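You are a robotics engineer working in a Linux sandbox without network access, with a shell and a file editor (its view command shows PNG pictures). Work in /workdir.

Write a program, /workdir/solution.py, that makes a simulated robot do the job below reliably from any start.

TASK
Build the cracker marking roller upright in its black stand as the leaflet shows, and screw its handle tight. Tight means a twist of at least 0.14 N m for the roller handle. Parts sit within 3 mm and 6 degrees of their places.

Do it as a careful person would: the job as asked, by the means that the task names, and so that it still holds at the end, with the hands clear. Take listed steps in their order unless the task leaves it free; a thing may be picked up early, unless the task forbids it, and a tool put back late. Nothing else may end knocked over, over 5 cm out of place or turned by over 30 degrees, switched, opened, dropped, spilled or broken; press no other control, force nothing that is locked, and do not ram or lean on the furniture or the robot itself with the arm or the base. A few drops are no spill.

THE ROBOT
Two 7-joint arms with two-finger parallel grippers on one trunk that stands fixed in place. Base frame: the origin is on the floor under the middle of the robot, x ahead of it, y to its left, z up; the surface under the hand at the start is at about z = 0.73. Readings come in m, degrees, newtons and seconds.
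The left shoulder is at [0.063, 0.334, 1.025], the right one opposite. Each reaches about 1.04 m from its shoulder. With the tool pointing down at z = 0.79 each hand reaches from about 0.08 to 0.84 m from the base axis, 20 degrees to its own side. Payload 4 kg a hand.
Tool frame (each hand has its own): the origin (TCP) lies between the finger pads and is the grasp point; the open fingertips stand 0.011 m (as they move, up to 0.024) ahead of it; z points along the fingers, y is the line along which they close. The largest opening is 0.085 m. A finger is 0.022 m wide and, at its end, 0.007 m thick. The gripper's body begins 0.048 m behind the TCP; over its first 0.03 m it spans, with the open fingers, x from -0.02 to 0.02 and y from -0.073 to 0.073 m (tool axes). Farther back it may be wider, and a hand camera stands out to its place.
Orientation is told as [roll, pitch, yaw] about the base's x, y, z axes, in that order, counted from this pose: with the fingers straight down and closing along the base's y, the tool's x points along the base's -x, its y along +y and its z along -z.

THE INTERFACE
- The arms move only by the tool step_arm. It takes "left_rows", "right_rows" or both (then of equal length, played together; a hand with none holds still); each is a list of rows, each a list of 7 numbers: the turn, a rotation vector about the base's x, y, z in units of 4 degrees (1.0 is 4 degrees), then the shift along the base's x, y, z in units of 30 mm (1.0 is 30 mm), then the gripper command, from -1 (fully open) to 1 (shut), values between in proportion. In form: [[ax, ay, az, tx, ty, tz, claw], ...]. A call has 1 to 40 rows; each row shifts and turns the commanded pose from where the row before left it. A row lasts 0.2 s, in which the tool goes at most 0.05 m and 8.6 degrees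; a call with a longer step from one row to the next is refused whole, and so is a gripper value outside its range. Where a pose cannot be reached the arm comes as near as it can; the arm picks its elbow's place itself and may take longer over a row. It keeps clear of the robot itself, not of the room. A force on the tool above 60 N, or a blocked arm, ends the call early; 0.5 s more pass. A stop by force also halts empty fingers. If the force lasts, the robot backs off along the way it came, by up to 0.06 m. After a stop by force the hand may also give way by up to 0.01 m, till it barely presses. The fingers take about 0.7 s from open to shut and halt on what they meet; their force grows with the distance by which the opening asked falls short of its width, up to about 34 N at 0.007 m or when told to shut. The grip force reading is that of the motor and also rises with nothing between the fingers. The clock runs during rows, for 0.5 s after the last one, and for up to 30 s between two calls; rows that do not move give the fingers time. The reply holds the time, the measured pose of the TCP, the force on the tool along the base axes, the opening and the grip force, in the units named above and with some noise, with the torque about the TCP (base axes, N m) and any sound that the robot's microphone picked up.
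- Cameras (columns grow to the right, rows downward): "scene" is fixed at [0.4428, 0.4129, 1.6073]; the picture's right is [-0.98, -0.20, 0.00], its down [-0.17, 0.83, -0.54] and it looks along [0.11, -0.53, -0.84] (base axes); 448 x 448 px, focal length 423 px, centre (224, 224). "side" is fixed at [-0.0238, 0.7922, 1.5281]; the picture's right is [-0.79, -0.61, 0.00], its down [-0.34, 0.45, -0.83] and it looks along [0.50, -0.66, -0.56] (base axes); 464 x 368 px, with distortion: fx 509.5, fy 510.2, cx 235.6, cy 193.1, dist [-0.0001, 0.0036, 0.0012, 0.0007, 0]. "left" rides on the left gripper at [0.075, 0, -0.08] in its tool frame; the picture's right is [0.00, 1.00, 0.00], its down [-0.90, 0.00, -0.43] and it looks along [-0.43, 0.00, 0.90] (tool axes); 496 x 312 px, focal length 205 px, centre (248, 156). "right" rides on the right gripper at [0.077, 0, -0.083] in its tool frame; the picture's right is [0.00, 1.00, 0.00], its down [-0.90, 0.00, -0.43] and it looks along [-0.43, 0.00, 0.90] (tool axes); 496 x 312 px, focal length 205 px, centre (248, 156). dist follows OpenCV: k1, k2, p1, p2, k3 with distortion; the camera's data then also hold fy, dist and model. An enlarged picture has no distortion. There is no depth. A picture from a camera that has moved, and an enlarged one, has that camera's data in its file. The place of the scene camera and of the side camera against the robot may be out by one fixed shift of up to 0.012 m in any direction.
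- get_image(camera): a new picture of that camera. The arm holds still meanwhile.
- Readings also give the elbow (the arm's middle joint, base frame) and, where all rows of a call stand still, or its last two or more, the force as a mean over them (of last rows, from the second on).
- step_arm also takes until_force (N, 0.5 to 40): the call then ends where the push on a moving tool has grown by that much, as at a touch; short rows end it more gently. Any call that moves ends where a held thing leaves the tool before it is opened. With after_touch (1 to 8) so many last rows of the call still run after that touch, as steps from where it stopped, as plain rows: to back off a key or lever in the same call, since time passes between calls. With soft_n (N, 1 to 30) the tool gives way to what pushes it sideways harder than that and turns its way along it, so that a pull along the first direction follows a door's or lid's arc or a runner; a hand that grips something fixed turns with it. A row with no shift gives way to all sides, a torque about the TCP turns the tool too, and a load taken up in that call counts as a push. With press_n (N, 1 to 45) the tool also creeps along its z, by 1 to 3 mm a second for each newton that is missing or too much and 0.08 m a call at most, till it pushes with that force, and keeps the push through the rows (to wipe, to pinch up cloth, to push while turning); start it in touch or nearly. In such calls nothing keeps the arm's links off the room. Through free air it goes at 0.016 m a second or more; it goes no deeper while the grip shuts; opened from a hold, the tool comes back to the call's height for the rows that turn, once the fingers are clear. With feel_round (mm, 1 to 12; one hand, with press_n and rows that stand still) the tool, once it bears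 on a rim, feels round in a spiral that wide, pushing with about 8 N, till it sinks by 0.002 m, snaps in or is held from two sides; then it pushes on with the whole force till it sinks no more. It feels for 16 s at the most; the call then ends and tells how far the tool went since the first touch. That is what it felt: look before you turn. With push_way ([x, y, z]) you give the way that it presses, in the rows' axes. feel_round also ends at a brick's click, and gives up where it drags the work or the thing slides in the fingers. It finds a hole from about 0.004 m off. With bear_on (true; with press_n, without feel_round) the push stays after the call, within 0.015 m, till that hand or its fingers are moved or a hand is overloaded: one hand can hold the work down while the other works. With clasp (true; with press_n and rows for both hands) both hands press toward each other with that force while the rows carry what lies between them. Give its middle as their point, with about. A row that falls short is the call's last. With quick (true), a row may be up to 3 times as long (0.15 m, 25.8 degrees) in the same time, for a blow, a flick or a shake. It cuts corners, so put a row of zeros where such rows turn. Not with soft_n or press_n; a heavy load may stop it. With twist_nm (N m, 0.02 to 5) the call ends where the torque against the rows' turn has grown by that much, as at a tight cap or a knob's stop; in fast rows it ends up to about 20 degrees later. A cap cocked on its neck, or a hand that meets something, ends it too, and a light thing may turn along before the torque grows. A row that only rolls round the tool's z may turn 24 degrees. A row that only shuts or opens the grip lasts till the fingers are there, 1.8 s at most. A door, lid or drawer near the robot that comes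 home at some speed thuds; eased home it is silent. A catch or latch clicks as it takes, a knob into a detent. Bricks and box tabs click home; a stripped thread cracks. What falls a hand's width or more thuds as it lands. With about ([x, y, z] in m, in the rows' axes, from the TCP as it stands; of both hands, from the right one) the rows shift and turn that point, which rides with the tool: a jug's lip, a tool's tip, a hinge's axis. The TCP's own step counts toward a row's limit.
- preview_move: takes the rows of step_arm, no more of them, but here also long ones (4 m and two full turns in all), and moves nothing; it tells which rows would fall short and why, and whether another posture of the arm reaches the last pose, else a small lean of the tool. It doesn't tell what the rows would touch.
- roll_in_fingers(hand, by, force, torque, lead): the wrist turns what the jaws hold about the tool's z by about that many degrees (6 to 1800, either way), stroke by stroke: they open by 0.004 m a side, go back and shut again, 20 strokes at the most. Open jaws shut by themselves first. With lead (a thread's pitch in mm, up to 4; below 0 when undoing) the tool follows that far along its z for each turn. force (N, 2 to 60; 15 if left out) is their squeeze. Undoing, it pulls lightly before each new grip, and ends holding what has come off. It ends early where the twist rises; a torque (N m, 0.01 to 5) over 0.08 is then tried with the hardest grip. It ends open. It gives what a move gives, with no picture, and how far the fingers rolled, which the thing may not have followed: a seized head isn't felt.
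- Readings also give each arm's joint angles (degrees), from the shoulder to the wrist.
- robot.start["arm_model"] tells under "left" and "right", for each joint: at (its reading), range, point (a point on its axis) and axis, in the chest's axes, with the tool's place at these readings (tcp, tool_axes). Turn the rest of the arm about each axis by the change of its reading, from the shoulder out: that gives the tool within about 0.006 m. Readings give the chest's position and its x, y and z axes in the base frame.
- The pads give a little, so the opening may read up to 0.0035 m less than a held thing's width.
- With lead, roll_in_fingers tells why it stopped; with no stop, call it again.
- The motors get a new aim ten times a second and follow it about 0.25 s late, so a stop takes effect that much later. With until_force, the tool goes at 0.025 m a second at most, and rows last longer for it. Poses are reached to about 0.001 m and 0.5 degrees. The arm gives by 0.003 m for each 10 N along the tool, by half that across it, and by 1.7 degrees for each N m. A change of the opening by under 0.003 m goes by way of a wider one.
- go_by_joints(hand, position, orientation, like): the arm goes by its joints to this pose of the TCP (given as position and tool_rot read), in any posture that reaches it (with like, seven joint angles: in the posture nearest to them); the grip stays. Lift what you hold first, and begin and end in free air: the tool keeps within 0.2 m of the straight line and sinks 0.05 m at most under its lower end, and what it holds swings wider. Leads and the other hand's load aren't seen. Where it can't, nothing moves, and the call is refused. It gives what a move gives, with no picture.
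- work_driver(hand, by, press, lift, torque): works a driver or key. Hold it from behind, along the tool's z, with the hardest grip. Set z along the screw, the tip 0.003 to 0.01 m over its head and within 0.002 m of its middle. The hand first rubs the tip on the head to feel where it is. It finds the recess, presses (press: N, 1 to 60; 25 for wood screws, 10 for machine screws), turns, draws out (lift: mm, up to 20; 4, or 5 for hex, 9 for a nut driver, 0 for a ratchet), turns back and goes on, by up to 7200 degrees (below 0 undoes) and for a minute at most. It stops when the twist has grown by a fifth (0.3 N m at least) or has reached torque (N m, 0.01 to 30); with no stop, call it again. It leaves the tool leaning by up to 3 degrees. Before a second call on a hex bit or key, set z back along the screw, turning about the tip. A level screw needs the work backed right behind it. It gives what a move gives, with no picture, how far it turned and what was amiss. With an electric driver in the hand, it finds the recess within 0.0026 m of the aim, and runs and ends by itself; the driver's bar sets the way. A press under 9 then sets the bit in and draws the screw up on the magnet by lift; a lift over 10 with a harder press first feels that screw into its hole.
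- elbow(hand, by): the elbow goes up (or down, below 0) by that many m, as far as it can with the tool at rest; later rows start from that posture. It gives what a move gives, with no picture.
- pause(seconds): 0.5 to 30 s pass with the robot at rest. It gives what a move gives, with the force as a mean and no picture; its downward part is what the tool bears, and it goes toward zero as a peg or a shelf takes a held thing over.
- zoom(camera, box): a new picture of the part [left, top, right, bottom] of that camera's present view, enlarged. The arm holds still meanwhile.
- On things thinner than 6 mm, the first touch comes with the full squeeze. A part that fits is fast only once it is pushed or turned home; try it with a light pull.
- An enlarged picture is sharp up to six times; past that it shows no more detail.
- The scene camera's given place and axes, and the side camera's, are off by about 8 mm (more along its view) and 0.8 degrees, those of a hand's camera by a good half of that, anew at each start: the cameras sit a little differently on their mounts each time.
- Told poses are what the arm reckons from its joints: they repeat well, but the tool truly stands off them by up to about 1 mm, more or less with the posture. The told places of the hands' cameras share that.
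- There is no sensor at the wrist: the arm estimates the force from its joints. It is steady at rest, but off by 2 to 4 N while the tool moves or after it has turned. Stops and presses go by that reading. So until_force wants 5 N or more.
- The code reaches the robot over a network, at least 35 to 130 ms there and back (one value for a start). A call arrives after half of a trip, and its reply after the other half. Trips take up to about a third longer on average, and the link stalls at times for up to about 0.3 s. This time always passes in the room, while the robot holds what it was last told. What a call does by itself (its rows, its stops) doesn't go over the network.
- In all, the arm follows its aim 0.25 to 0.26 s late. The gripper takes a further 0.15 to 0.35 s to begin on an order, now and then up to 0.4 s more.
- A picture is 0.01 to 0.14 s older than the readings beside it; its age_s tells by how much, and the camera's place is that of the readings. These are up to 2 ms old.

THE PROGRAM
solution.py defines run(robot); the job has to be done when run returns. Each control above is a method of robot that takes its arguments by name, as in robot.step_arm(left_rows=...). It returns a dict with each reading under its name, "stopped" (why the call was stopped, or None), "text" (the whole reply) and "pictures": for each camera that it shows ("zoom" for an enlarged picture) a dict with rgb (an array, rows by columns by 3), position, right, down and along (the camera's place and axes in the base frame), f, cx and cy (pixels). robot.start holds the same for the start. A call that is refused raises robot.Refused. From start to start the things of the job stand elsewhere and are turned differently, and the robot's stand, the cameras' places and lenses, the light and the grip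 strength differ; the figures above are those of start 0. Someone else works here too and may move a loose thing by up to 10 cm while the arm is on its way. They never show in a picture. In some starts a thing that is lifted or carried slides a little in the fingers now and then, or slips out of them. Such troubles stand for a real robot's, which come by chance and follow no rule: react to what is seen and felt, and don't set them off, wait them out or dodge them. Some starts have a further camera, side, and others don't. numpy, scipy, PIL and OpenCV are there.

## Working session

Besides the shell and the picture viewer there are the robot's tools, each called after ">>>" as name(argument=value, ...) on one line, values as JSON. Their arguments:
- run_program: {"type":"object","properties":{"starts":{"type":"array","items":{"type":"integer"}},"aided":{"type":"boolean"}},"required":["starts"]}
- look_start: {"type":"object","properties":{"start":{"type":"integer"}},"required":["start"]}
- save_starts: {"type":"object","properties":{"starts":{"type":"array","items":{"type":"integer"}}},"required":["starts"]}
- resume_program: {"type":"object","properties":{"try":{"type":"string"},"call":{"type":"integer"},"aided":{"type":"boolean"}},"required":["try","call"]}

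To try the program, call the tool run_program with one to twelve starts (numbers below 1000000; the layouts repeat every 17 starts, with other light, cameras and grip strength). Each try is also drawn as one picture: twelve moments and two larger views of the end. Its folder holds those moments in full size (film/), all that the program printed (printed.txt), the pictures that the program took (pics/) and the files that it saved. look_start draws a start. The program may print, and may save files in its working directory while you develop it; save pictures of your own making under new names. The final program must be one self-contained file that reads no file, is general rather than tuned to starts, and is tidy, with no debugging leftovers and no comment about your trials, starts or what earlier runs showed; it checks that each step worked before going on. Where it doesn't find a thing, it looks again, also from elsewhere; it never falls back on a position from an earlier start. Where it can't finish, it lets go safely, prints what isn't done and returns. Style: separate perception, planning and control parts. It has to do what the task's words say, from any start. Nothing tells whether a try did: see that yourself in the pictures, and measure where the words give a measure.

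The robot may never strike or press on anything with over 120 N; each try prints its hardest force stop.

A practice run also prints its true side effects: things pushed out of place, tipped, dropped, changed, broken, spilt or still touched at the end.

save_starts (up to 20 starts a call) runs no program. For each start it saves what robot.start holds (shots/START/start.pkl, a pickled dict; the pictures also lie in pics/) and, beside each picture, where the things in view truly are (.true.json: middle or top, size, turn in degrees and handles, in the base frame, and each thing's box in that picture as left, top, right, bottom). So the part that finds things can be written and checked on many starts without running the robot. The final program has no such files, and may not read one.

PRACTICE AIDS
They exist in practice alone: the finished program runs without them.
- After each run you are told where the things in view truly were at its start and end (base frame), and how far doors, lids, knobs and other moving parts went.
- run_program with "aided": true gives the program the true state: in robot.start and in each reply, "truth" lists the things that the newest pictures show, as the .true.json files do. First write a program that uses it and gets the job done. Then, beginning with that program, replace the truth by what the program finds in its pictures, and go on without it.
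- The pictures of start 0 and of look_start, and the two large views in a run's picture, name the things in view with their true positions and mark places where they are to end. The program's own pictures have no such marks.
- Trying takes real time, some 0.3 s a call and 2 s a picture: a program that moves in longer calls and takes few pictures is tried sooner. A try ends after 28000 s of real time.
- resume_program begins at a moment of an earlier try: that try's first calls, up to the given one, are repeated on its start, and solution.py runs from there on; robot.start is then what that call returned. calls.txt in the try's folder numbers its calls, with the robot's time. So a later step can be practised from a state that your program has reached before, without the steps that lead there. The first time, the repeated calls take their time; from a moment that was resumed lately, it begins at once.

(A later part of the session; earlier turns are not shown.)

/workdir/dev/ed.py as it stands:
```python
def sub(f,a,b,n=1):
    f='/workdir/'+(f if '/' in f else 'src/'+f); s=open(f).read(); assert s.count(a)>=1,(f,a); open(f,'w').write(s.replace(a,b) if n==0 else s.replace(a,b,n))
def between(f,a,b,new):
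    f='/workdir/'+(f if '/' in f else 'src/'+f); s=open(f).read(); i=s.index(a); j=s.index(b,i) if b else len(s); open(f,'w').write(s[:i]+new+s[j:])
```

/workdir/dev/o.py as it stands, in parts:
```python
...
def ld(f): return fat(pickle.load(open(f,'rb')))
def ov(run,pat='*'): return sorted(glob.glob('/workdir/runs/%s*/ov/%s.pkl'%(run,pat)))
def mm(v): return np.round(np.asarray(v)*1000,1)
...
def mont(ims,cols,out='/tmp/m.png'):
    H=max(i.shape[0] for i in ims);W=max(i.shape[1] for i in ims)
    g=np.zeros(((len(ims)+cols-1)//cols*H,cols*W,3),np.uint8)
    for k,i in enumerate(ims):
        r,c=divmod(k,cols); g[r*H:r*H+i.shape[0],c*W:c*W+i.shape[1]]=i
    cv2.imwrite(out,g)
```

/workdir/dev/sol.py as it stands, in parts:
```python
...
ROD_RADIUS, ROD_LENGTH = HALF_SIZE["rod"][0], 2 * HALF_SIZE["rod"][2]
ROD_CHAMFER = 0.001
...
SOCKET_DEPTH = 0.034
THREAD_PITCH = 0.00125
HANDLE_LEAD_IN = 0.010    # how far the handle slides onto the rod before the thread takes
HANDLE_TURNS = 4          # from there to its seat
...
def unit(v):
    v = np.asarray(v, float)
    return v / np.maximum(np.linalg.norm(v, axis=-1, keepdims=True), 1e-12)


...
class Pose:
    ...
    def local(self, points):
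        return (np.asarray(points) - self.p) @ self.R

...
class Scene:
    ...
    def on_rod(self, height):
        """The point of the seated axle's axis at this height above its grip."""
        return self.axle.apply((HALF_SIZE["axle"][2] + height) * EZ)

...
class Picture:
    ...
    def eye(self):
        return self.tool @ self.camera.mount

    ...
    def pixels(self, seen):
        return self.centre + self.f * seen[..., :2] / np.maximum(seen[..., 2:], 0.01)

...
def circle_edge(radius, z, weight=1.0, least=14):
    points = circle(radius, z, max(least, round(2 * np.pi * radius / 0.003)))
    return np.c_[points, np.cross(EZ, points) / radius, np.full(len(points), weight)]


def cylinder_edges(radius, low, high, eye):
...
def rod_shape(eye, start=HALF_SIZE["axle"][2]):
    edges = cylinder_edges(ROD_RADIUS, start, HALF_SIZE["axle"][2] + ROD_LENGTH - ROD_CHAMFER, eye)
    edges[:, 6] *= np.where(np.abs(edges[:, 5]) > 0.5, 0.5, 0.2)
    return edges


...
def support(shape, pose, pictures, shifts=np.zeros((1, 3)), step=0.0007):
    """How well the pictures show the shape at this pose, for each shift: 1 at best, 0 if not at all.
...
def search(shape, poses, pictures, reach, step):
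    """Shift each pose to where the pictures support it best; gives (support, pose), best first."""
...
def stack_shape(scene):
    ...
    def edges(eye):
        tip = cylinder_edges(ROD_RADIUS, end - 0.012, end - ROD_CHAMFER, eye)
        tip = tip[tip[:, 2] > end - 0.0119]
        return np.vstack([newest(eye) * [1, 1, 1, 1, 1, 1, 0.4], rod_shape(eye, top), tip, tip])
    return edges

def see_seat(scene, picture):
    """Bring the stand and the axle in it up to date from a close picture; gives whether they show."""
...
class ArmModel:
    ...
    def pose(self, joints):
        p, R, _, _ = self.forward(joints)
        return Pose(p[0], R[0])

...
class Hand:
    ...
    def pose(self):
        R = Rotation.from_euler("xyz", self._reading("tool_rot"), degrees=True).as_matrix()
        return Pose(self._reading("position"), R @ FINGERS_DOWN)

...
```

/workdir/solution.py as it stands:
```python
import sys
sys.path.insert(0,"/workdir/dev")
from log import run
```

```bash
cd /workdir; for d in 012 013 014 015; do echo "== $d"; head -c 1800 runs/${d}_start1/printed.txt; echo; wc -l runs/${d}_start1/calls.txt; done; ls runs/014_start1; for s in 16 15 7; do grep " n1 " runs/022_start$s/log.txt | head -48 | sed -E 's/.*Tz ([^ ]+).*/\1/' | paste -d' ' - - - - | tr '\n' '|'; echo; done
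```

```text
== 012
ring p [ 0.3514 -0.3826  0.7631] rot [-0.2, 46.8, 29.9] F [ 0.5 -1.7  2.6] T [ 0.62 -0.57 -0.33] w 0.0568 t 226.0
None
placed p [ 0.5565 -0.1102  0.9539] rot [0.2, 47.1, 165.1] F [0.4 2.4 0. ] T [-0.21  0.01 -0.27] w 0.0568 t 238.8
   TRUTH {'name': 'roller handle', 'centre': [0.386, -0.253, 0.77], 'yaw': -13.0, 'tilt': 0, 'foot_top_z': [0.74, 0.8]}
handle p [ 0.386  -0.253   0.7975] rot [-0.1, 0.0, 166.9] F [-1.1  1.2 -0.4] T [-0.37  0.06  0.08] w 0.024 t 261.5
   TRUTH {'name': 'roller handle', 'centre': [0.386, -0.253, 0.85], 'yaw': -13.0, 'tilt': 0, 'foot_top_z': [0.82, 0.88]}
   TRUTH {'name': 'roller axle', 'centre': [0.563, -0.112, 0.846], 'yaw': -81.0, 'tilt': 0, 'foot_top_z': [0.746, 0.946]}
   TRUTH {'name': 'guide ring', 'centre': [0.563, -0.112, 0.924], 'yaw': 61.0, 'tilt': 0, 'foot_top_z': [0.919, 0.929]}
   TRUTH {'name': 'guide ring', 'centre': [0.563, -0.111, 0.811], 'yaw': -32.0, 'tilt': 0, 'foot_top_z': [0.806, 0.816]}
   TRUTH {'name': 'roller handle', 'centre': [0.563, -0.112, 0.991], 'yaw': 60.0, 'tilt': 0, 'foot_top_z': [0.961, 1.021]}
over p [ 0.5628 -0.112   1.018 ] rot [0.0, -0.1, -120.0] F [-0.6  1.1  0. ] T [-0.34  0.05  0.14] w 0.024 t 274.2
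[22.6 34.3 -1.3 63.9  0.8 81.8 36.1]
stopped in row 16 (right hand): the force on the tool changed by as much as was asked; the commanded pose now lies on the row's line, as far along as the tool got
touch p [ 0.5631 -0.112   0.9934] rot [0.0, -0.1, -120.0] F [-1.  -1.7  0.4] T [ 0.39  0.02 -0.08] w 0.024 t 279.5
   TRUTH {'name': 'roller axle', 'centre': [0.563, -0.112, 0.846], 'yaw': -81.0, 'tilt': 0, 'foot_top_z': [0.746, 0.946]}
   TRUTH {'name': 'roller handle', 'centre': [0.563, -0.112, 0.966], 'yaw': 60.0, 'tilt': 0, 'foot_top_z': [0.936, 0.996]}

169 runs/012_start1/calls.txt
== 013
None | t: 315.9
left_position: [0.4516, 0.3503, 0.9995]
left_tool_rot: [0.0, -0.3, 120.0]
left_wrist_force: [3.0, 0.6, 2.3]
left_mean force: [2.52, 0.34, 2.36]
left_torque: [0.05, 0.28, 0.05]
left_width: 0.0852
left_gripper_force: 0.0
left_joint angles: [-27.8, 17.3, -32.5, 97.9, 10.1, 67.9, 52.6]
left_elbow: [0.165, 0.392, 1.4281]
right_position: [0.5629, -0.1119, 0.9918]
right_tool_rot: [0.0, -0.3, 150 {'stopped': None, 't': 315.9, 'hardest press of base, trunk or arm so far': '31 N', 'stops so far': 2, 'fingers rolled': 450.0, 'strokes': 4}
 p [ 0.5629 -0.1119  0.9918] rot [0.0, -0.3, 150.1] F [-0.8 -1.  -0.5] T [0.15 0.06 0.1 ] w 0.036 t 315.9
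[ 29.7  35.2  12.4  67.6  -7.5  78.1 -47.8]
   TRUTH {'name': 'roller stand', 'centre': [0.563, -0.112, 0.76], 'yaw': 99.0, 'tilt': 0, 'foot_top_z': [0.74, 0.78]}
   TRUTH {'name': 'roller axle', 'centre': [0.563, -0.112, 0.846], 'yaw': -83.0, 'tilt': 0, 'foot_top_z': [0.746, 0.946]}
   TRUTH {'name': 'roller handle', 'centre': [0.563, -0.112, 0.965], 'yaw': -30.0, 'tilt': 0, 'foot_top_z': [0.935, 0.995]}
None | t: 350.3
left_position: [0.4516, 0.3503, 0.9995]
left_tool_rot: [0.0, -0.3, 120.0]
left_wrist_force: [1.5, -0.1, 1.6]
left_mean force: [1.51, -0.14, 1.72]
left_torque: [0.05, 0.28, 0.11]
left_width: 0.0852
left_gripper_force: 0.1
left_joint angles: [-27.8, 17.3, -32.5, 97.9, 10.1, 67.9, 52.6]
left_elbow: [0.165, 0.392, 1.4281]
right_position: [0.5625, -0.1116, 0.991]
right_tool_rot: [0.3, -0.6, 60 {'stopped': None, 't': 350.3, 'hardest press of base, trunk or arm so far': '31 N', 'stops so far': 2, 'fingers rolled': 450.0, 'strokes': 4}
 p [ 0.5625 -0.1116  0.991 ] rot [0.3, -0.6, 60.0] F [ 1.2 -1.5  1.2] T [ 0.55  0.09 -0.17] w 0.036 t 350.3
[  38.6   36.2   29.7   69.   -18.    78.8 -130.4]
   TRUTH {'name': 'roller 
177 runs/013_start1/calls.txt
== 014
 p [ 0.563  -0.1121  0.9886] rot [-0.2, 0.2, 150.1] F [0.3 0.1 1.4] T [-0.01  0.25  0.1 ] w 0.024 t 399.3
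None 140.2 Tz [np.float64(0.03), np.float64(-0.02), np.float64(-0.03), np.float64(-0.02)] F [-0.8 -1.1 -0.5] 0.024 [] None
None 130.1 Tz [np.float64(-0.06), np.float64(-0.05), np.float64(-0.01), np.float64(0.01)] F [-0.6 -0.9 -0.5] 0.024 [] None
None 120.0 Tz [np.float64(0.11), np.float64(0.15), np.float64(0.11), np.float64(0.08)] F [ 0.1 -0.2 -0.2] 0.024 [] None
None 110.1 Tz [np.float64(0.01), np.float64(0.02), np.float64(0.0), np.float64(-0.05)] F [-0.7 -0.7 -0.7] 0.024 [] None
None 100.4 Tz [np.float64(-0.08), np.float64(-0.1), np.float64(-0.1), np.float64(-0.11)] F [0.1 0.3 0.5] 0.024 [] None
None 90.1 Tz [np.float64(-0.21), np.float64(-0.21), np.float64(-0.27), np.float64(-0.23)] F [-0.6 -0.6  0.4] 0.024 [] None
None 80.4 Tz [np.float64(-0.1), np.float64(-0.14), np.float64(-0.15), np.float64(-0.19)] F [ 0.2 -0.5 -0.1] 0.024 [] None
None 76.6 Tz [np.float64(0.03), np.float64(0.02), np.float64(-0.02), np.float64(0.01)] F [-0.2 -1.1  0.5] 0.024 [('stand', 99.0), ('axle', -83.0), ('handle', 77.0)] None
None 72.4 Tz [np.float64(-0.05), np.float64(-0.06), np.float64(-0.12), np.float64(-0.12)] F [ 0.6 -1.   1.3] 0.024 [('stand', 99.0), ('axle', -83.0), ('handle', 72.0)] None
None 68.5 Tz [np.float64(0.08), np.float64(0.09), np.float64(0.06), np.float64(0.05)] F [ 0.3 -0.8  1.1] 0.024 [('stand', 99.0), ('axle', -83.0), ('handle', 69.0)] None
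None 64.4 Tz [np.float64(-0.07), np.float64(-0.06), np.float64(-0.05), np.float64(-0.06)] F [ 0.8 -2.   0.3] 0.024 [('stand', 99.0), ('axle', -83.0), ('handle', 65.0)] None
None 60.8 Tz [np.float64(0.0), np.float64(-0.01), np.float64(-0.03), np.float64(-0.04)] F [ 0.6 -1.4  0.3] 0.024 [('stand', 99.0), ('axle', -84.0), ('handle', 
346 runs/014_start1/calls.txt
== 015
soft 0.024 6.6
0 None 180 0.024 6.9 [0.7 0.4 1.5] [ 0.28  0.   -0.22] [ 0.5628 -0.112   0.9927] 291.9
  regrip 0.024 7.3 [ -4.  48. -62.  66.  41.  87.  10.] [('stand', 99.0, 0.74, 0), ('axle', -83.0, 0.746, 0), ('handle', -120.0, 0.936, 0)]
1 None 180 0.024 7.3 [ 0.8  0.  -0.1] [ 0.32 -0.1  -0.18] [ 0.5634 -0.1117  0.9919] 308.5
  regrip 0.024 8.2 [ -6.  53. -75.  66.  51.  93.   4.] 
2 None 180 0.024 7.7 [-0.1  0.4  2.2] [ 0.31 -0.19 -0.35] [ 0.5631 -0.1118  0.9928] 325.2
  regrip 0.024 7.3 [ -6.  54. -76.  66.  52.  94.   3.] 
3 None 180 0.024 7.6 [0.1 0.2 0.7] [ 0.24 -0.06 -0.36] [ 0.563  -0.1121  0.9928] 341.6
  regrip 0.024 7.8 [ -6.  55. -79.  66.  54.  95.   2.] [('stand', 99.0, 0.74, 0), ('axle', -83.0, 0.746, 0), ('handle', 60.0, 0.934, 0)]
4 None 180 0.024 7.9 [ 0.6 -0.2  0. ] [ 0.31  0.11 -0.27] [ 0.5632 -0.1119  0.9919] 360.7
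  regrip 0.024 7.8 [ -6.  56. -80.  66.  55.  95.   2.] 
5 None 180 0.024 7.8 [ 1.  -0.7 -0.9] [ 0.22  0.06 -0.22] [ 0.5635 -0.1121  0.9921] 377.6
  regrip 0.024 7.5 [ -7.  57. -82.  66.  56.  97.   1.] 
6 None 180 0.024 7.7 [ 0.3 -0.6  0.8] [ 0.39  0.22 -0.22] [ 0.5629 -0.1116  0.992 ] 393.4
  regrip 0.024 8.0 [ -7.  58. -83.  66.  58.  98.   1.] [('stand', 99.0, 0.74, 0), ('axle', -83.0, 0.746, 0), ('handle', -120.0, 0.932, 0)]
7 stopped in row 4 (right hand): the torque grew by the amount asked; the commanded pose is now the measured one 17 0.024 7.1 [-0.1  0.5 -0.7] [-0.04 -0.13 -0.02] [ 0.5631 -0.1126  0.9927] 404.7
7 None 180 0.0244 7.6 [ 0.3 -1.5  1.7] [ 0.53 -0.03  0.05] [ 0.5633 -0.1118  0.992 ] 415.4
  regrip 0.0244 10.1 [ -7.  58. -84.  66.  58.  98.   0.] 
8 stopped in row 3 (right hand): the torque grew by the amount asked; the commanded pose is now the measured one 5 0.0248 10.5 [-0.1 -0.2 -0.6] [ 0.09 -0.11  0.35] [ 0.56
234 runs/015_start1/calls.txt
calls.txt
film
film.png
pics
printed.txt
solution.py
0.13 0.11 0.06 -0.02|0.21 0.15 0.21 0.14|0.06 0.08 0.08 0.09|0.13 0.1 0.05 0.06|0.15 0.13 0.13 0.1|0.32 0.43 0.38 0.38|0.15 0.18 0.16 0.17|0.27 0.28 0.31 0.25|0.01 0.01 0.07 0.07|0.03 0.0 -0.03 -0.01|0.15 0.1 0.12 0.15|0.15 0.13 0.17 0.14|
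0.13 0.16 0.19 0.2|0.22 0.26 0.27 0.25|0.08 0.1 0.11 0.13|0.19 0.16 0.13 0.13|-0.07 -0.04 0.0 0.05|-0.03 -0.01 -0.05 -0.03|0.19 0.18 0.16 0.14|0.12 0.14 0.13 0.11|-0.05 -0.06 -0.06 -0.14|-0.17 -0.14 -0.12 -0.12|0.14 0.12 0.09 0.11|0.16 0.16 0.13 0.16|
0.07 0.05 0.09 0.06|-0.08 -0.11 -0.12 -0.1|0.24 0.24 0.25 0.26|0.18 0.21 0.14 0.15|0.08 0.06 0.11 0.1|0.13 0.13 0.1 0.13|0.27 0.25 0.26 0.21|0.2 0.24 0.29 0.28|0.05 0.04 0.0 0.05|0.08 0.08 0.08 0.1|0.2 0.17 0.15 0.18|0.05 0.05 0.07 0.04|
```

```bash
cd /workdir; sed -E "s/np.float64//g; s/\('stand', 99.0\), //; s/[()]//g" runs/014_start1/printed.txt | tail -n +13 | cut -c1-130 | head -36; tail -n +18 runs/015_start1/printed.txt | cut -c1-260 | sed 's/the torque grew.*measured one/../'; cat runs/015_start1/solution.py | tail -32
```

```text
None 60.8 Tz [0.0, -0.01, -0.03, -0.04] F [ 0.6 -1.4  0.3] 0.024 ['axle', -84.0, 'handle', 61.0] None
None 56.8 Tz [0.09, 0.09, 0.08, 0.06] F [-0.1 -1.9  0.4] 0.024 ['axle', -84.0, 'handle', 57.0] None
None 53.7 Tz [0.6, 0.61, 0.62, 0.62] F [-0.5 -1.9  1. ] 0.0248 ['axle', -84.0, 'handle', 56.0] None
None 49.5 Tz [0.58, 0.49, 0.49, 0.48] F [ 0.4 -1.3  1.1] 0.0264 ['axle', -84.0, 'handle', 56.0] None
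None 45.7 Tz [0.71, 0.68, 0.61, 0.62] F [ 2.  -0.4  0.3] 0.028 ['axle', -84.0, 'handle', 56.0] None
None 41.3 Tz [0.56, 0.54, 0.57, 0.57] F [3.4 0.2 0.5] 0.0292 ['axle', -84.0, 'handle', 56.0] None
None 37.4 Tz [0.4, 0.39, 0.37, 0.38] F [3.  1.  0.3] 0.0304 ['axle', -84.0, 'handle', 56.0] None
None 33.3 Tz [0.29, 0.28, 0.24, 0.24] F [2.5 0.5 0.6] 0.0312 ['stand', 98.0, 'axle', -84.0, 'handle', 56.0] None
None 36.1 Tz [-0.36, -0.35, -0.36, -0.37] F [ 1.8 -0.5  0.7] 0.0308 ['stand', 98.0, 'axle', -83.0, 'handle', 57.0] None
None 40.5 Tz [-0.08, -0.05, -0.04, -0.04] F [0.8 0.5 0.9] 0.0296 ['stand', 98.0, 'axle', -84.0, 'handle', 57.0] None
None 44.8 Tz [-0.1, -0.11, -0.1, -0.08] F [ 0.8 -1.4  0.5] 0.0284 ['stand', 98.0, 'axle', -84.0, 'handle', 56.0] None
None 48.8 Tz [0.01, 0.03, 0.06, 0.05] F [ 0.1 -0.8  1.1] 0.0268 ['stand', 98.0, 'axle', -84.0, 'handle', 56.0] None
None 52.8 Tz [0.19, 0.17, 0.16, 0.17] F [ 0.6 -0.3  0.7] 0.0252 ['stand', 98.0, 'axle', -84.0, 'handle', 56.0] None
None 56.1 Tz [-0.25, -0.27, -0.26, -0.26] F [ 0.5 -0.6  0.6] 0.024 ['stand', 98.0, 'axle', -84.0, 'handle', 57.0] None
None 60.2 Tz [-0.11, -0.09, -0.11, -0.17] F [ 0.3 -1.   0. ] 0.024 ['stand', 98.0, 'axle', -80.0, 'handle', 61.0] None
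None 63.9 Tz [-0.51, -0.49, -0.5, -0.51] F [ 0.1 -0.9  0. ] 0.024 ['stand', 98.0, 'axle', -79.0, 'handle', 64.0] None
None 67.7 Tz [-0.38, -0.41, -0.43, -0.41] F [ 0.2 -0.9 -0.1] 0.024 ['stand', 98.0, 'axle', -79.0, 'handle', 68.0] None
None 71.7 Tz [-0.35, -0.32, -0.36, -0.36] F [ 0.  -0.7  0.1] 0.024 ['stand', 98.0, 'axle', -79.0, 'handle', 72.0] None
  regrip 0.0244 10.1 [ -7.  58. -84.  66.  58.  98.   0.] 
8 stopped in row 3 (right hand): .. 5 0.0248 10.5 [-0.1 -0.2 -0.6] [ 0.09 -0.11  0.35] [ 0.563  -0.1119  0.9929] 426.3
0.0248 11.1 [('stand', 99.0, 0.74, 0), ('axle', -83.0, 0.746, 0), ('handle', 57.0, 0.931, 0)]
twist 0.33666666666666667 -0.013333333333333334 0.35 [('stand', 99.0, 0.74, 0), ('axle', -83.0, 0.746, 0), ('handle', 57.0, 0.931, 0)]
2.7, 65.9, 57.1, 97.0, -4.8]
right_elbow: [0.406, -0.382, 1.258]
right joints allow a turn about the tool's z of: [190.0, -180.0]
chest position: [-0.0001, 0.0001, 1.0248]
chest axes: [[1.0, 0.0, 0.0], [0.0, 1.0, 0.0], [0.0, 0.0, 1.0]]
hardest press of base, trunk or arm so far: 31 N
stops so far: 2
exec(open('/workdir/dev/h.py').read())
def run(robot):
    w=W(robot,pickle.load(open('/workdir/shots/1/start.pkl','rb'))); sc=w.scene
    h='right'; H=w.H[h]
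    H.claw=1
    H.move(H.aim.shifted(-0.001*EZ))
    def tz():
        ts=[]
        for k in range(3): H.rest(2); ts.append(H.torque[2])
        return np.mean(ts)
    def tr():
        r=robot.get_image(camera=h); return [(t['name'][7:],t['yaw'],t['foot_top_z'][0],t['tilt']) for t in r['truth'] if 'roller' in t['name']]
    total=0
    H.set_opening(0.0215); H.rest(2)
    print('soft',H.opening,w.rd['right_gripper_force'])
    for k in range(11):
        base=H.aim; done=0; pried=False
        while done<179:
            n=int(np.ceil((180-done)/6)); a=(180-done)/n*DEG
            x=H._play([(-a*EZ,-a/2/np.pi*0.00125*EZ)]*n+[(np.zeros(3),)*2]*2,twist_nm=0.2)
            if x: done=(-np.degrees(np.arctan2((H.pose.R@base.R.T)[1,0],(H.pose.R@base.R.T)[0,0]))+20)%360-20
            else: done=180; H.aim=Pose(base.p-0.000625*EZ,turn(np.pi*EZ)@base.R)
            print(k,x,round(done),H.opening,w.rd['right_gripper_force'],H.force,H.torque,H.pose.p,w.rd['t'])
            if H.opening>0.0247: pried=True; break
        if pried:
            a=tz(); print(H.opening,w.rd['right_gripper_force'],tr()); H.set_opening(0.04); H.rest(2); b=tz(); print('twist',a,b,a-b,tr()); break
        H.set_opening(0.04); H.rest(1)
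        H._play([(22.5*DEG*EZ,np.zeros(3))]*8+[(np.zeros(3),)*2]*2); H.aim=Pose(H.aim.p,base.R)
        H.set_opening(0.0215); H.rest(2); print('  regrip',H.opening,w.rd['right_gripper_force'],np.degrees(H.joints).round(),tr() if k%3==0 else '')
    print(w.rd['text'][-300:])
```

```bash
cd /workdir; cat dev/o.py; python3 - <<'EOF'
exec(open('/workdir/dev/o.py').read())
import glob
fs=sorted(glob.glob('runs/022_start19/ov/*see_seat.jpg'))[1:5]
ims=[cv2.imread(f) for f in fs]; print(fs,[i.shape for i in ims])
cv2.imwrite('/tmp/m.png',np.vstack([np.hstack(ims[:2]),np.hstack(ims[2:])]))
EOF
grep -h see_seat runs/022_start*/log.txt | awk '{print $3,$4,$5}' | tr -d '[],' | awk '$3!=""{print ($3<0.5?"lo":$3<0.6?"mid":"hi"),$1}' | sort | uniq -c; grep see_seat runs/022_start*/log.txt | awk '$5+0<0.6 && $5!="stand"' | sed -E 's/runs.022_start//; s/.log.txt:#//; s/ +/ /g' | cut -c1-140
```

```text
"""offline helpers on a run's ov/*.pkl"""
import sys,glob,pickle,time,json,os
sys.path.insert(0,'/workdir/dev')
import sol
from sol import *
import importlib.util
np.set_printoptions(precision=4,suppress=True,linewidth=200)
def fat(x):
    if isinstance(x,Picture):
        if x.log is None:
            c=x.colour; x.rgb=x.rgb.astype(np.float32); x.log=np.log(x.rgb+10); x.colour=(x.log@x.TO_COLOUR.T).astype(np.float32); x.colour+=c-x.colour[0,0]
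            x.hidden_beyond=x.hidden_beyond.astype(np.float32)
    elif isinstance(x,(list,tuple)): [fat(v) for v in x]
    elif isinstance(x,dict): [fat(v) for v in x.values()]
    return x
def ld(f): return fat(pickle.load(open(f,'rb')))
def ov(run,pat='*'): return sorted(glob.glob('/workdir/runs/%s*/ov/%s.pkl'%(run,pat)))
def mm(v): return np.round(np.asarray(v)*1000,1)
def draw(pic,items,scale=1,text=None):
    im=cv2.resize(pic.rgb[...,::-1].astype(np.uint8),None,fx=scale,fy=scale,interpolation=cv2.INTER_CUBIC)
    for shape,pose in items:
        sp=pic.eye.inverse()@pose; P,T,Wt=edges_in_view(shape,sp); seen=sp.apply(P)
        for (u,v),ok in zip((pic.pixels(seen)+0.5)*scale-0.5,pic.shows(seen)):
            if abs(u)<5000 and abs(v)<5000: cv2.circle(im,(int(u*8),int(v*8)),7,(255,0,255) if ok else (255,255,0),-1,cv2.LINE_AA,3)
    if text: cv2.putText(im,text,(3,14),0,0.45,(0,255,255),1)
    return im
def mont(ims,cols,out='/tmp/m.png'):
    H=max(i.shape[0] for i in ims);W=max(i.shape[1] for i in ims)
    g=np.zeros(((len(ims)+cols-1)//cols*H,cols*W,3),np.uint8)
    for k,i in enumerate(ims):
        r,c=divmod(k,cols); g[r*H:r*H+i.shape[0],c*W:c*W+i.shape[1]]=i
    cv2.imwrite(out,g)
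['runs/022_start19/ov/010_see_seat.jpg', 'runs/022_start19/ov/012_see_seat.jpg', 'runs/022_start19/ov/014_see_seat.jpg', 'runs/022_start19/ov/019_see_seat.jpg'] [(312, 496, 3), (312, 496, 3), (312, 496, 3), (312, 496, 3)]
    117 hi True
      2 lo False
     10 lo True
     16 mid True
0 009_see_seat True [0.19, 0.56] stand [ 0.6558 -0.0761 0.76 ] axle [-2.8 2.1 16. ] tip [ 0.6557 -0.0748 0.946 ] [-0. 1.3]
1 009_see_seat True [0.27, 0.51] stand [ 0.5627 -0.1118 0.76 ] axle [-0. 2.9 16. ] tip [ 0.5631 -0.112 0.946 ] [ 0.4 -0.2]
1 041_see_seat True [0.77, 0.58] stand [ 0.5629 -0.112 0.76 ] axle [-2.1 0.2 16. ] tip [ 0.5628 -0.1119 0.946 ] [-0.1 0. ]
10 010_see_seat True [0.45, 0.59] stand [ 0.4745 -0.0486 0.76 ] axle [ 0.2 3. 16. ] tip [ 0.4744 -0.0485 0.946 ] [-0.1 0.1]
10 030_see_seat True [0.75, 0.52] stand [ 0.4747 -0.0487 0.76 ] axle [-2.1 -1.5 16. ] tip [ 0.4748 -0.0481 0.9459] [0.1 0.6]
14 009_see_seat True [0.12, 0.38] stand [ 0.5121 -0.0132 0.76 ] axle [ 0.1 -2. 16. ] tip [ 0.5123 -0.0122 0.946 ] [0.2 1.1]
14 055_see_seat False [0.42, 0.08] stand [ 0.5271 -0.0122 0.76 ] axle [ 0. 0. 16.] tip [ 0.5271 -0.0122 0.946 ] [0. 0.]
14 058_see_seat False [0.62, 0.26] stand [ 0.5128 -0.0129 0.76 ] axle [ 0. 0. 16.] tip [ 0.5128 -0.0129 0.946 ] [0. 0.]
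15 009_see_seat True [0.42, 0.54] stand [ 0.7076 -0.034 0.76 ] axle [ 1. 3.3 16. ] tip [ 0.7082 -0.0331 0.946 ] [0.6 0.9]
16 009_see_seat True [0.1, 0.47] stand [ 0.5206 -0.1017 0.76 ] axle [-0. 2.9 16. ] tip [ 0.5225 -0.0967 0.946 ] [1.9 5. ]
16 011_see_seat True [0.17, 0.38] stand [ 0.5206 -0.1017 0.76 ] axle [-2. 5. 16.] tip [ 0.5227 -0.0966 0.9459] [2.1 5.1]
16 033_see_seat True [0.76, 0.57] stand [ 0.521 -0.1023 0.76 ] axle [-0.5 -0.4 16. ] tip [ 0.5207 -0.1021 0.946 ] [-0.3 0.2]
19 010_see_seat True [0.23, 0.46] stand [0.4632 0.0102 0.76 ] axle [ 1.8 2.9 16. ] tip [0.4647 0.0159 0.946 ] [1.5 5.7]
19 012_see_seat True [0.4, 0.42] stand [0.4632 0.0102 0.76 ] axle [ 1.7 2.9 16. ] tip [0.4645 0.0158 0.946 ] [1.3 5.6]
19 014_see_seat True [0.2, 0.37] stand [0.4632 0.0102 0.76 ] axle [ 1.8 4. 16. ] tip [0.4675 0.0142 0.946 ] [4.4 4. ]
19 019_see_seat True [0.14, 0.46] stand [0.4636 0.009 0.76 ] axle [ 0. 3. 16.] tip [0.4668 0.0149 0.9459] [3.2 5.9]
19 021_see_seat True [0.46, 0.53] stand [0.4632 0.0095 0.76 ] axle [ 0. 3.1 16. ] tip [0.4633 0.0158 0.946 ] [0.1 6.2]
19 023_see_seat True [0.51, 0.51] stand [0.4632 0.0095 0.76 ] axle [-0.1 3.1 16. ] tip [0.4632 0.0099 0.946 ] [-0. 0.4]
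19 058_see_seat True [0.42, 0.55] stand [0.4637 0.0091 0.76 ] axle [-2.2 -1.8 16.1] tip [0.4639 0.0101 0.946 ] [0.2 1. ]
22 019_see_seat True [0.67, 0.58] stand [0.6866 0.0388 0.76 ] axle [ 1.5 -0.2 16. ] tip [0.6855 0.0392 0.9459] [-1.1 0.4]
22 029_see_seat True [0.66, 0.59] stand [0.6862 0.039 0.76 ] axle [ 0.5 -0.5 16. ] tip [0.686 0.0381 0.946 ] [-0.2 -0.9]
22 039_see_seat True [0.75, 0.59] stand [0.6871 0.0392 0.76 ] axle [ 0.1 -0.2 16. ] tip [0.6862 0.0391 0.946 ] [-0.9 -0. ]
22 044_see_seat True [0.49, 0.46] stand [0.687 0.0386 0.76 ] axle [-1. 1.5 16. ] tip [0.6853 0.0395 0.946 ] [-1.7 0.9]
3 009_see_seat True [0.19, 0.5] stand [ 0.6848 -0.0365 0.76 ] axle [ 2. 0.2 16. ] tip [ 0.6866 -0.0357 0.946 ] [1.8 0.7]
3 042_see_seat True [0.78, 0.59] stand [ 0.6873 -0.0366 0.76 ] axle [ 1. 1.1 16. ] tip [ 0.6863 -0.0365 0.946 ] [-1. 0.1]
8 009_see_seat True [0.28, 0.5] stand [ 0.6934 -0.0395 0.76 ] axle [ 0.1 0.1 16. ] tip [ 0.6933 -0.0391 0.946 ] [-0.1 0.4]
8 019_see_seat True [0.75, 0.49] stand [ 0.6928 -0.039 0.76 ] axle [-1.5 1.5 16. ] tip [ 0.694 -0.0397 0.9459] [ 1.2 -0.8]
8 029_see_seat True [0.74, 0.47] stand [ 0.6926 -0.0391 0.76 ] axle [ 0.5 0.1 16. ] tip [ 0.6927 -0.0388 0.946 ] [0. 0.2]
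```

View /tmp/m.png

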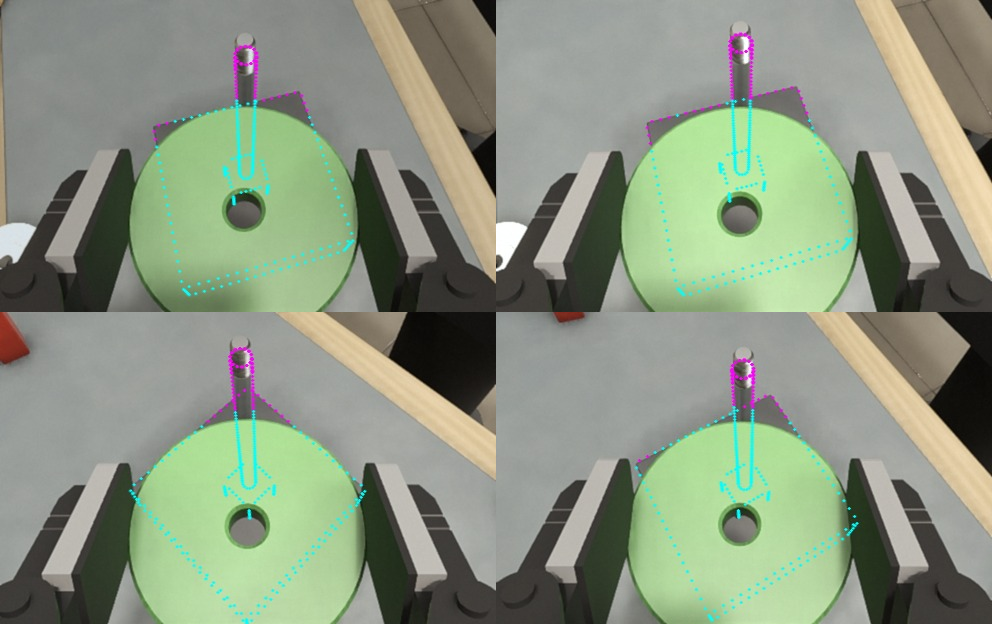

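```bash
cd /workdir; cat > /tmp/t1.py <<'EOF'
exec(open('/workdir/dev/o.py').read())
import copy as C
ims=[]
for f in ['19/ov/010','19/ov/021','16/ov/009','22/ov/044','8/ov/029','14/ov/009','1/ov/009','10/ov/030','3/ov/042','15/ov/009']:
    sc,pic=ld('/workdir/runs/022_start%s_see_seat.pkl'%f)
    u,v=pic.pixels(pic.eye.local(sc.stand.pose.p+(0,0,0.18))).astype(int)
    im=np.pad(pic.rgb,((50,50),(50,50),(0,0)))[v+15:v+95,u+25:u+75,::-1].astype(np.uint8)
    ims.append(cv2.resize(im,None,fx=4,fy=4,interpolation=cv2.INTER_CUBIC))
mont(ims,5)
EOF
python3 /tmp/t1.py
```

```text
(no output)
```

View /tmp/m.png

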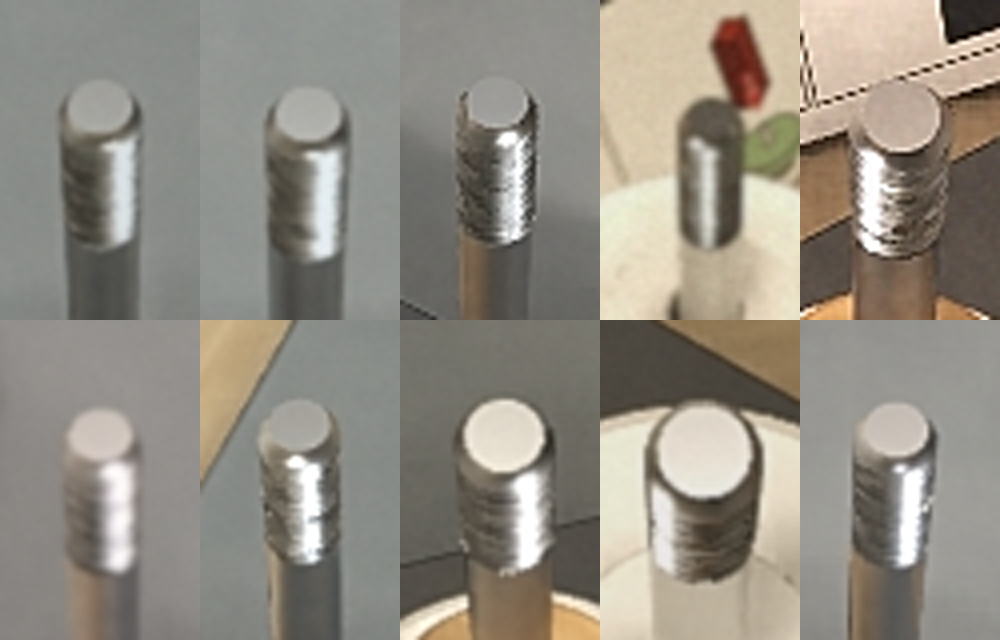

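```bash
cd /workdir; cat > /tmp/t2.py <<'EOF'
exec(open('/workdir/dev/o.py').read())
rs=np.arange(0.0026,0.0039,0.0002); zs=np.arange(0.010,0.0301,0.001)
A=[];B=[]
fs=[f for f in ov('022','*see_seat')][::4]
for f in fs:
    sc,pic=ld(f)
    if not sc.mounted or len(sc.mounted)>7: continue
    see_seat(sc,pic); end=0.17
    best=[search(lambda e,r=r:circle_edge(r,end,1,24),[sc.axle],[pic],(0.0012,0.0012,0),0.0002)[0] for r in rs]
    A.append([b[0] for b in best]); pose=best[3][1]
    def arc(z):
        def f(eye):
            c=circle_edge(0.0041,end-z,1,24); return c[unit(c[:,:2])@unit(eye[:2])>0.3]
        return f
    B.append([support(arc(z),pose,[pic],step=0.0002)[0] for z in zs])
    print(mm(pose.p-sc.axle.p)[:2],end='')
print(); print(len(A),dict(zip(mm(rs).tolist(),np.mean(A,0).round(2).tolist()))); print(dict(zip(mm(zs).tolist(),np.mean(B,0).round(2).tolist())))
EOF
python3 /tmp/t2.py
```

```text
[ 0.2 -0.8][ 0.4 -0.4][ 0.6 -0.4][ 0.  -0.8][0. 0.][ 0.8 -0.4][-0.8  0.6][0.2 0.6][ 0.4 -0.2][ 0.6 -0.2][ 0.6 -0.4][ 0.4 -0.4][ 1.  -0.4][ 0.  -0.6][0. 0.][ 0.8 -0.4][0.2 0. ][ 0.6 -0.6][0.8 0.4][ 0.6 -0.8][0.8 0. ][ 0.  -0.2]
22 {2.6: 0.59, 2.8: 0.82, 3.0: 0.86, 3.2: 0.82, 3.4: 0.74, 3.6: 0.63, 3.8: 0.55}
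{10.0: 0.08, 11.0: 0.09, 12.0: 0.07, 13.0: 0.06, 14.0: 0.1, 15.0: 0.15, 16.0: 0.19, 17.0: 0.26, 18.0: 0.35, 19.0: 0.48, 20.0: 0.53, 21.0: 0.5, 22.0: 0.42, 23.0: 0.3, 24.0: 0.2, 25.0: 0.14, 26.0: 0.11, 27.0: 0.09, 28.0: 0.09, 29.0: 0.08, 30.0: 0.08}
```

```bash
cd /workdir; cp dev/sol.py /tmp/sol_022.py; cat > /tmp/e1.py <<'EOF'
exec(open('/workdir/dev/ed.py').read())
sub('00_head.py','THREAD_PITCH = 0.00125\n','THREAD_PITCH, THREAD_LENGTH = 0.00125, 0.020\n')
sub('12_close.py','''        tip = cylinder_edges(ROD_RADIUS, end - 0.012, end - ROD_CHAMFER, eye)
        tip = tip[tip[:, 2] > end - 0.0119]
        return np.vstack([newest(eye) * [1, 1, 1, 1, 1, 1, 0.4], rod_shape(eye, top), tip, tip])
''','''        thread = cylinder_edges(ROD_RADIUS, max(top, end - THREAD_LENGTH), end - ROD_CHAMFER, eye)
        cap = circle_edge(ROD_RADIUS - ROD_CHAMFER, end, 1.0, 32)
        return np.vstack([newest(eye) * [1, 1, 1, 1, 1, 1, 0.4], rod_shape(eye, top), cap,
                          thread[(thread[:, 2] < end - ROD_CHAMFER - 1e-6)]])
''')
EOF
python3 /tmp/e1.py; dev/mk.sh; cat > /tmp/t3.py <<'EOF'
exec(open('/workdir/dev/o.py').read())
import re
TRUE={0:(.656,-.075),7:(.682,-.301),19:(.464,.010),10:(.474,-.049),22:(.686,.038),1:(.563,-.112),3:(.687,-.038),8:(.693,-.039),11:(.615,-.072),14:(.513,-.013),15:(.708,-.034),16:(.521,-.102)}
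SC=[]; bf=sol.best_fit
def b(*a,**k): r=bf(*a,**k); SC.append(round(float(r[0]),2)); return r
sol.best_fit=b
for s in list(TRUE)[int(sys.argv[1])::2]:
    out=[]
    for f in ov('022_start%d/'%s,'*see_seat') or sorted(glob.glob('/workdir/runs/022_start%d/ov/*see_seat.pkl'%s)):
        sc,pic=ld(f)
        if not sc.mounted: continue
        del SC[:]; ok=sol.see_seat(sc,pic); e=mm(sc.on_rod(0.14)[:2]-TRUE[s])
        out.append('%d:%.2f(%.1f,%.1f)'%(len(sc.mounted),SC[-1],*e))
    print(s,' '.join(out),flush=True)
EOF
export OMP_NUM_THREADS=1; python3 /tmp/t3.py 0 > /tmp/a.txt & python3 /tmp/t3.py 1; wait; cat /tmp/a.txt
```

```text
7 1:0.52(-1.0,0.1) 2:0.83(-1.0,-0.2) 3:0.82(-1.1,-0.0) 4:0.83(-1.0,0.2) 5:0.77(-1.1,-0.0) 6:0.82(-0.9,0.1) 7:0.55(-1.0,0.1) 8:0.69(-0.9,0.3) 9:0.60(-1.0,0.2) 10:0.89(-0.8,-0.1)
10 1:0.69(0.2,0.1) 2:0.85(0.3,0.2) 3:0.75(0.2,0.1) 4:0.81(0.0,0.1) 5:0.73(0.3,0.3) 6:0.76(-0.3,-0.0) 7:0.73(0.2,0.2) 8:0.72(-0.3,-0.1) 9:0.79(-0.2,0.3) 10:0.82(0.1,0.2)
1 1:0.57(0.3,-0.3) 2:0.83(0.4,-0.5) 3:0.80(0.0,-0.1) 4:0.80(0.1,-0.1) 5:0.80(-0.1,-0.4) 6:0.75(0.1,-0.1) 7:0.72(-0.1,-0.1) 8:0.74(0.1,-0.6) 9:0.91(-0.0,-0.3) 10:0.94(0.2,-0.3)
8 1:0.66(0.5,-0.5) 2:0.84(-0.0,0.1) 3:0.62(0.0,0.1) 4:0.81(-0.0,-0.1) 5:0.56(-0.2,0.0) 6:0.75(0.5,-1.0) 7:0.74(0.0,-0.2) 8:0.71(0.5,-0.4) 9:0.85(0.0,-0.6) 10:0.93(0.3,-0.3)
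14 1:0.63(-0.6,0.2) 2:0.80(-0.5,0.9) 3:0.81(-0.4,0.8) 4:0.76(-0.7,0.2) 5:0.75(-0.8,-0.2) 6:0.72(-0.8,1.1) 7:0.73(-0.8,0.8) 8:0.71(-0.8,0.8) 9:0.79(-0.8,-0.2) 10:0.07(14.1,0.8) 10:0.85(-0.8,0.3) 10:0.09(-0.2,0.1)
16 1:0.51(0.1,-0.8) 1:0.44(0.2,-0.4) 1:0.54(0.2,0.1) 2:0.84(0.3,-0.5) 3:0.80(0.3,-0.5) 4:0.79(0.2,-0.5) 5:0.71(0.1,-0.5) 6:0.76(0.2,-0.3) 7:0.75(0.2,-0.7) 8:0.73(0.1,-0.5) 9:0.79(-0.1,-0.5) 10:0.72(0.0,-0.8) 10:0.76(0.1,-0.6) 10:0.83(-0.1,-0.5) 10:0.85(-0.1,-0.9) 10:0.74(-0.2,-0.7)
0 1:0.62(-0.3,-0.2) 2:0.82(0.3,0.2) 3:0.79(0.5,0.3) 4:0.80(-0.1,-0.1) 5:0.79(0.4,0.2) 6:0.77(0.2,0.3) 7:0.74(-0.0,0.2) 8:0.75(0.4,-0.0) 9:0.88(0.4,-0.1) 10:0.92(0.6,0.1)
19 1:0.64(-0.6,-0.3) 1:0.57(-0.9,-0.3) 1:0.53(-0.4,-0.4) 1:0.63(-0.5,-0.3) 1:0.70(-0.8,-0.2) 1:0.70(-0.8,-0.4) 2:0.78(-0.7,-0.3) 3:0.78(-0.7,-0.3) 4:0.78(-0.3,-1.0) 5:0.77(-0.1,-1.1) 6:0.73(-0.9,-1.1) 7:0.71(-0.4,-1.3) 8:0.60(-0.1,-1.2) 9:0.79(-0.2,-1.0) 10:0.82(-0.4,-1.2)
22 1:0.56(0.4,1.4) 2:0.81(0.2,1.0) 3:0.74(0.0,0.9) 4:0.82(0.2,1.2) 5:0.75(0.1,0.6) 6:0.70(0.6,1.2) 7:0.75(0.5,1.3) 8:0.48(-0.3,1.3) 9:0.78(-0.2,1.0) 10:0.83(0.2,0.6)
3 1:0.71(-0.4,1.8) 2:0.83(-0.2,1.7) 3:0.75(0.0,1.4) 4:0.80(-0.0,1.4) 5:0.76(-0.0,1.5) 6:0.71(-0.2,1.3) 7:0.77(-1.4,1.6) 8:0.71(-1.2,1.5) 9:0.80(-1.9,1.8) 10:0.92(-1.0,1.4)
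11 1:0.63(0.5,0.3) 2:0.86(-0.1,1.3) 3:0.75(-0.0,1.2) 4:0.84(-0.3,1.2) 5:0.78(-0.1,1.3) 6:0.75(-0.5,0.5) 7:0.81(-0.3,0.5) 8:0.75(-0.3,0.9) 9:0.81(-0.2,0.1) 10:0.87(-0.2,0.4)
15 1:0.72(0.4,0.6) 2:0.78(-0.0,-0.4) 3:0.72(-0.4,0.1) 4:0.78(-0.5,-0.1) 5:0.69(-0.3,-0.1) 6:0.78(-0.7,0.1) 7:0.70(-0.4,0.1) 8:0.68(-0.5,-0.1) 9:0.79(-0.4,-0.0) 10:0.84(-0.6,0.3)
```

```bash
cd /workdir; cat > dev/held.py <<'EOF'
import re,sys,glob,numpy as np
for f in sorted(glob.glob('/workdir/runs/%s_start*/log.txt'%sys.argv[1])):
    out=[]
    for l in open(f):
        if 'see_held' in l:
            a=re.findall(r'array\(\[([^\]]*)\]',l)
            if not a: out.append(l[2:50].strip()+' NONE'); continue
            m,t=[np.array([float(x) for x in y.split(',')]) for y in a]
            if np.abs(m).max()>1.2 or np.abs(t).max()>2: out.append('%s %s m%s t%s'%(l[2:5],l.split()[2][:5],m.tolist(),t.tolist()))
        if l.startswith('!! With'): out.append('<'+l[12:90].strip()+'>')
    print(f.split('/')[3],' | '.join(out))
EOF
python3 dev/held.py 022 | cut -c1-900
```

```text
022_start0 055 handl m[-1.8, -0.0, 1.1] t[-0.0, 0.1, -0.0] | <handle: the handle could not be taken so that it can be mounted.>
022_start1 008 guide m[-1.4, -0.1, 1.2] t[0.1, 0.4, 0.1] | <long spacer: the long spacer has left the fingers.> | 045 short m[-2.1, -0.1, 1.0] t[-0.5, 13.9, -0.1] | 047 short m[2.8, -0.0, -3.3] t[-0.2, 2.7, -0.0] | <guide ring: the guide ring has left the fingers.>
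022_start10 055 handl m[1.4, 0.0, -0.9] t[-0.0, 1.1, 0.0]
022_start11 038 marki m[-0.5, 0.1, -1.3] t[-1.6, 0.2, -0.3] | <short spacer: the short spacer has left the fingers.> | 046 short m[0.0, -0.1, -1.4] t[-0.5, -0.3, -0.2] | 051 guide m[0.0, 0.1, -1.3] t[-0.1, -0.8, -0.0] | 057 handl m[0.1, -0.0, -1.3] t[-0.0, 1.1, -0.0]
022_start14 013 short m[-1.3, 0.0, 1.3] t[0.0, -0.9, 0.0] | 023 long m[-1.1, -0.0, 0.3] t[0.3, -9.9, 0.2] | 043 short m[-0.9, -0.0, 1.5] t[0.1, -0.3, 0.0] | 048 guide m[-1.4, -0.0, 0.7] t[-0.6, -0.6, -0.2] | <handle: the handle did not go in as it was held.> | <handle: the left arm did not get there (stopped (left hand): the force on the> | <handle: the left arm did not get there (stopped (left hand): the force on the> | <handle: the left arm did not get there (stopped (left hand): the force on the> | <handle: the left arm did not get there (stopped (left hand): the force on the> | <handle: the left arm did not get there (stopped (left hand): the force on the> | <handle: the left arm did not get there (stopped (left hand): the force on the>
022_start15 038 marki m[-0.6, 0.1, 1.4] t[0.1, -0.7, 0.1]
022_start16 <handle: the handle did not go in as it was held.> | 068 handl m[0.1, 0.0, -1.8] t[-0.0, 1.0, 0.0]
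022_start19 <guide ring: the guide ring did not go in as it was held.> | 020 guide m[-2.1, -0.0, 0.4] t[-0.1, 0.1, -0.1] | 037 long m[-2.0, 0.1, 1.1] t[0.6, -4.4, 0.3] | 068 handl m[0.4, 0.0, -1.6] t[-0.0, 1.2, -0.0]
022_start22 028 marki m[0.1, 0.0, -0.3] t[-0.7, -2.3, -0.6] | 043 short m[-3.3, -0.0, 2.3] t[0.8, -16.7, 1.0]
022_start3 <marking wheel: the fingers shut to 0.039 m, which is not the marking wheel.> | <marking wheel: the marking wheel has left the fingers.> | <marking wheel: the marking wheel has left the fingers.> | 041 long m[-1.4, 0.0, 1.4] t[0.5, 0.5, 0.3] | 051 short m[-1.3, 0.0, 1.3] t[-0.3, -0.5, -0.1]
022_start7 008 guide m[0.2, 0.0, 1.4] t[0.0, 0.8, 0.0] | <long spacer: the long spacer is no longer where it was.> | 035 long m[-1.7, 0.0, 0.4] t[1.4, -3.9, 0.8] | 057 handl m[-1.6, -0.0, 1.2] t[-0.0, 0.1, 0.0]
022_start8 025 long m[-0.4, -0.0, -1.6] t[0.0, 0.3, 0.0] | 043 short m[-0.2, 0.0, 0.5] t[0.5, -4.0, 0.3] | 054 handl m[0.0, -0.0, -1.3] t[-0.0, 1.1, -0.0]
```

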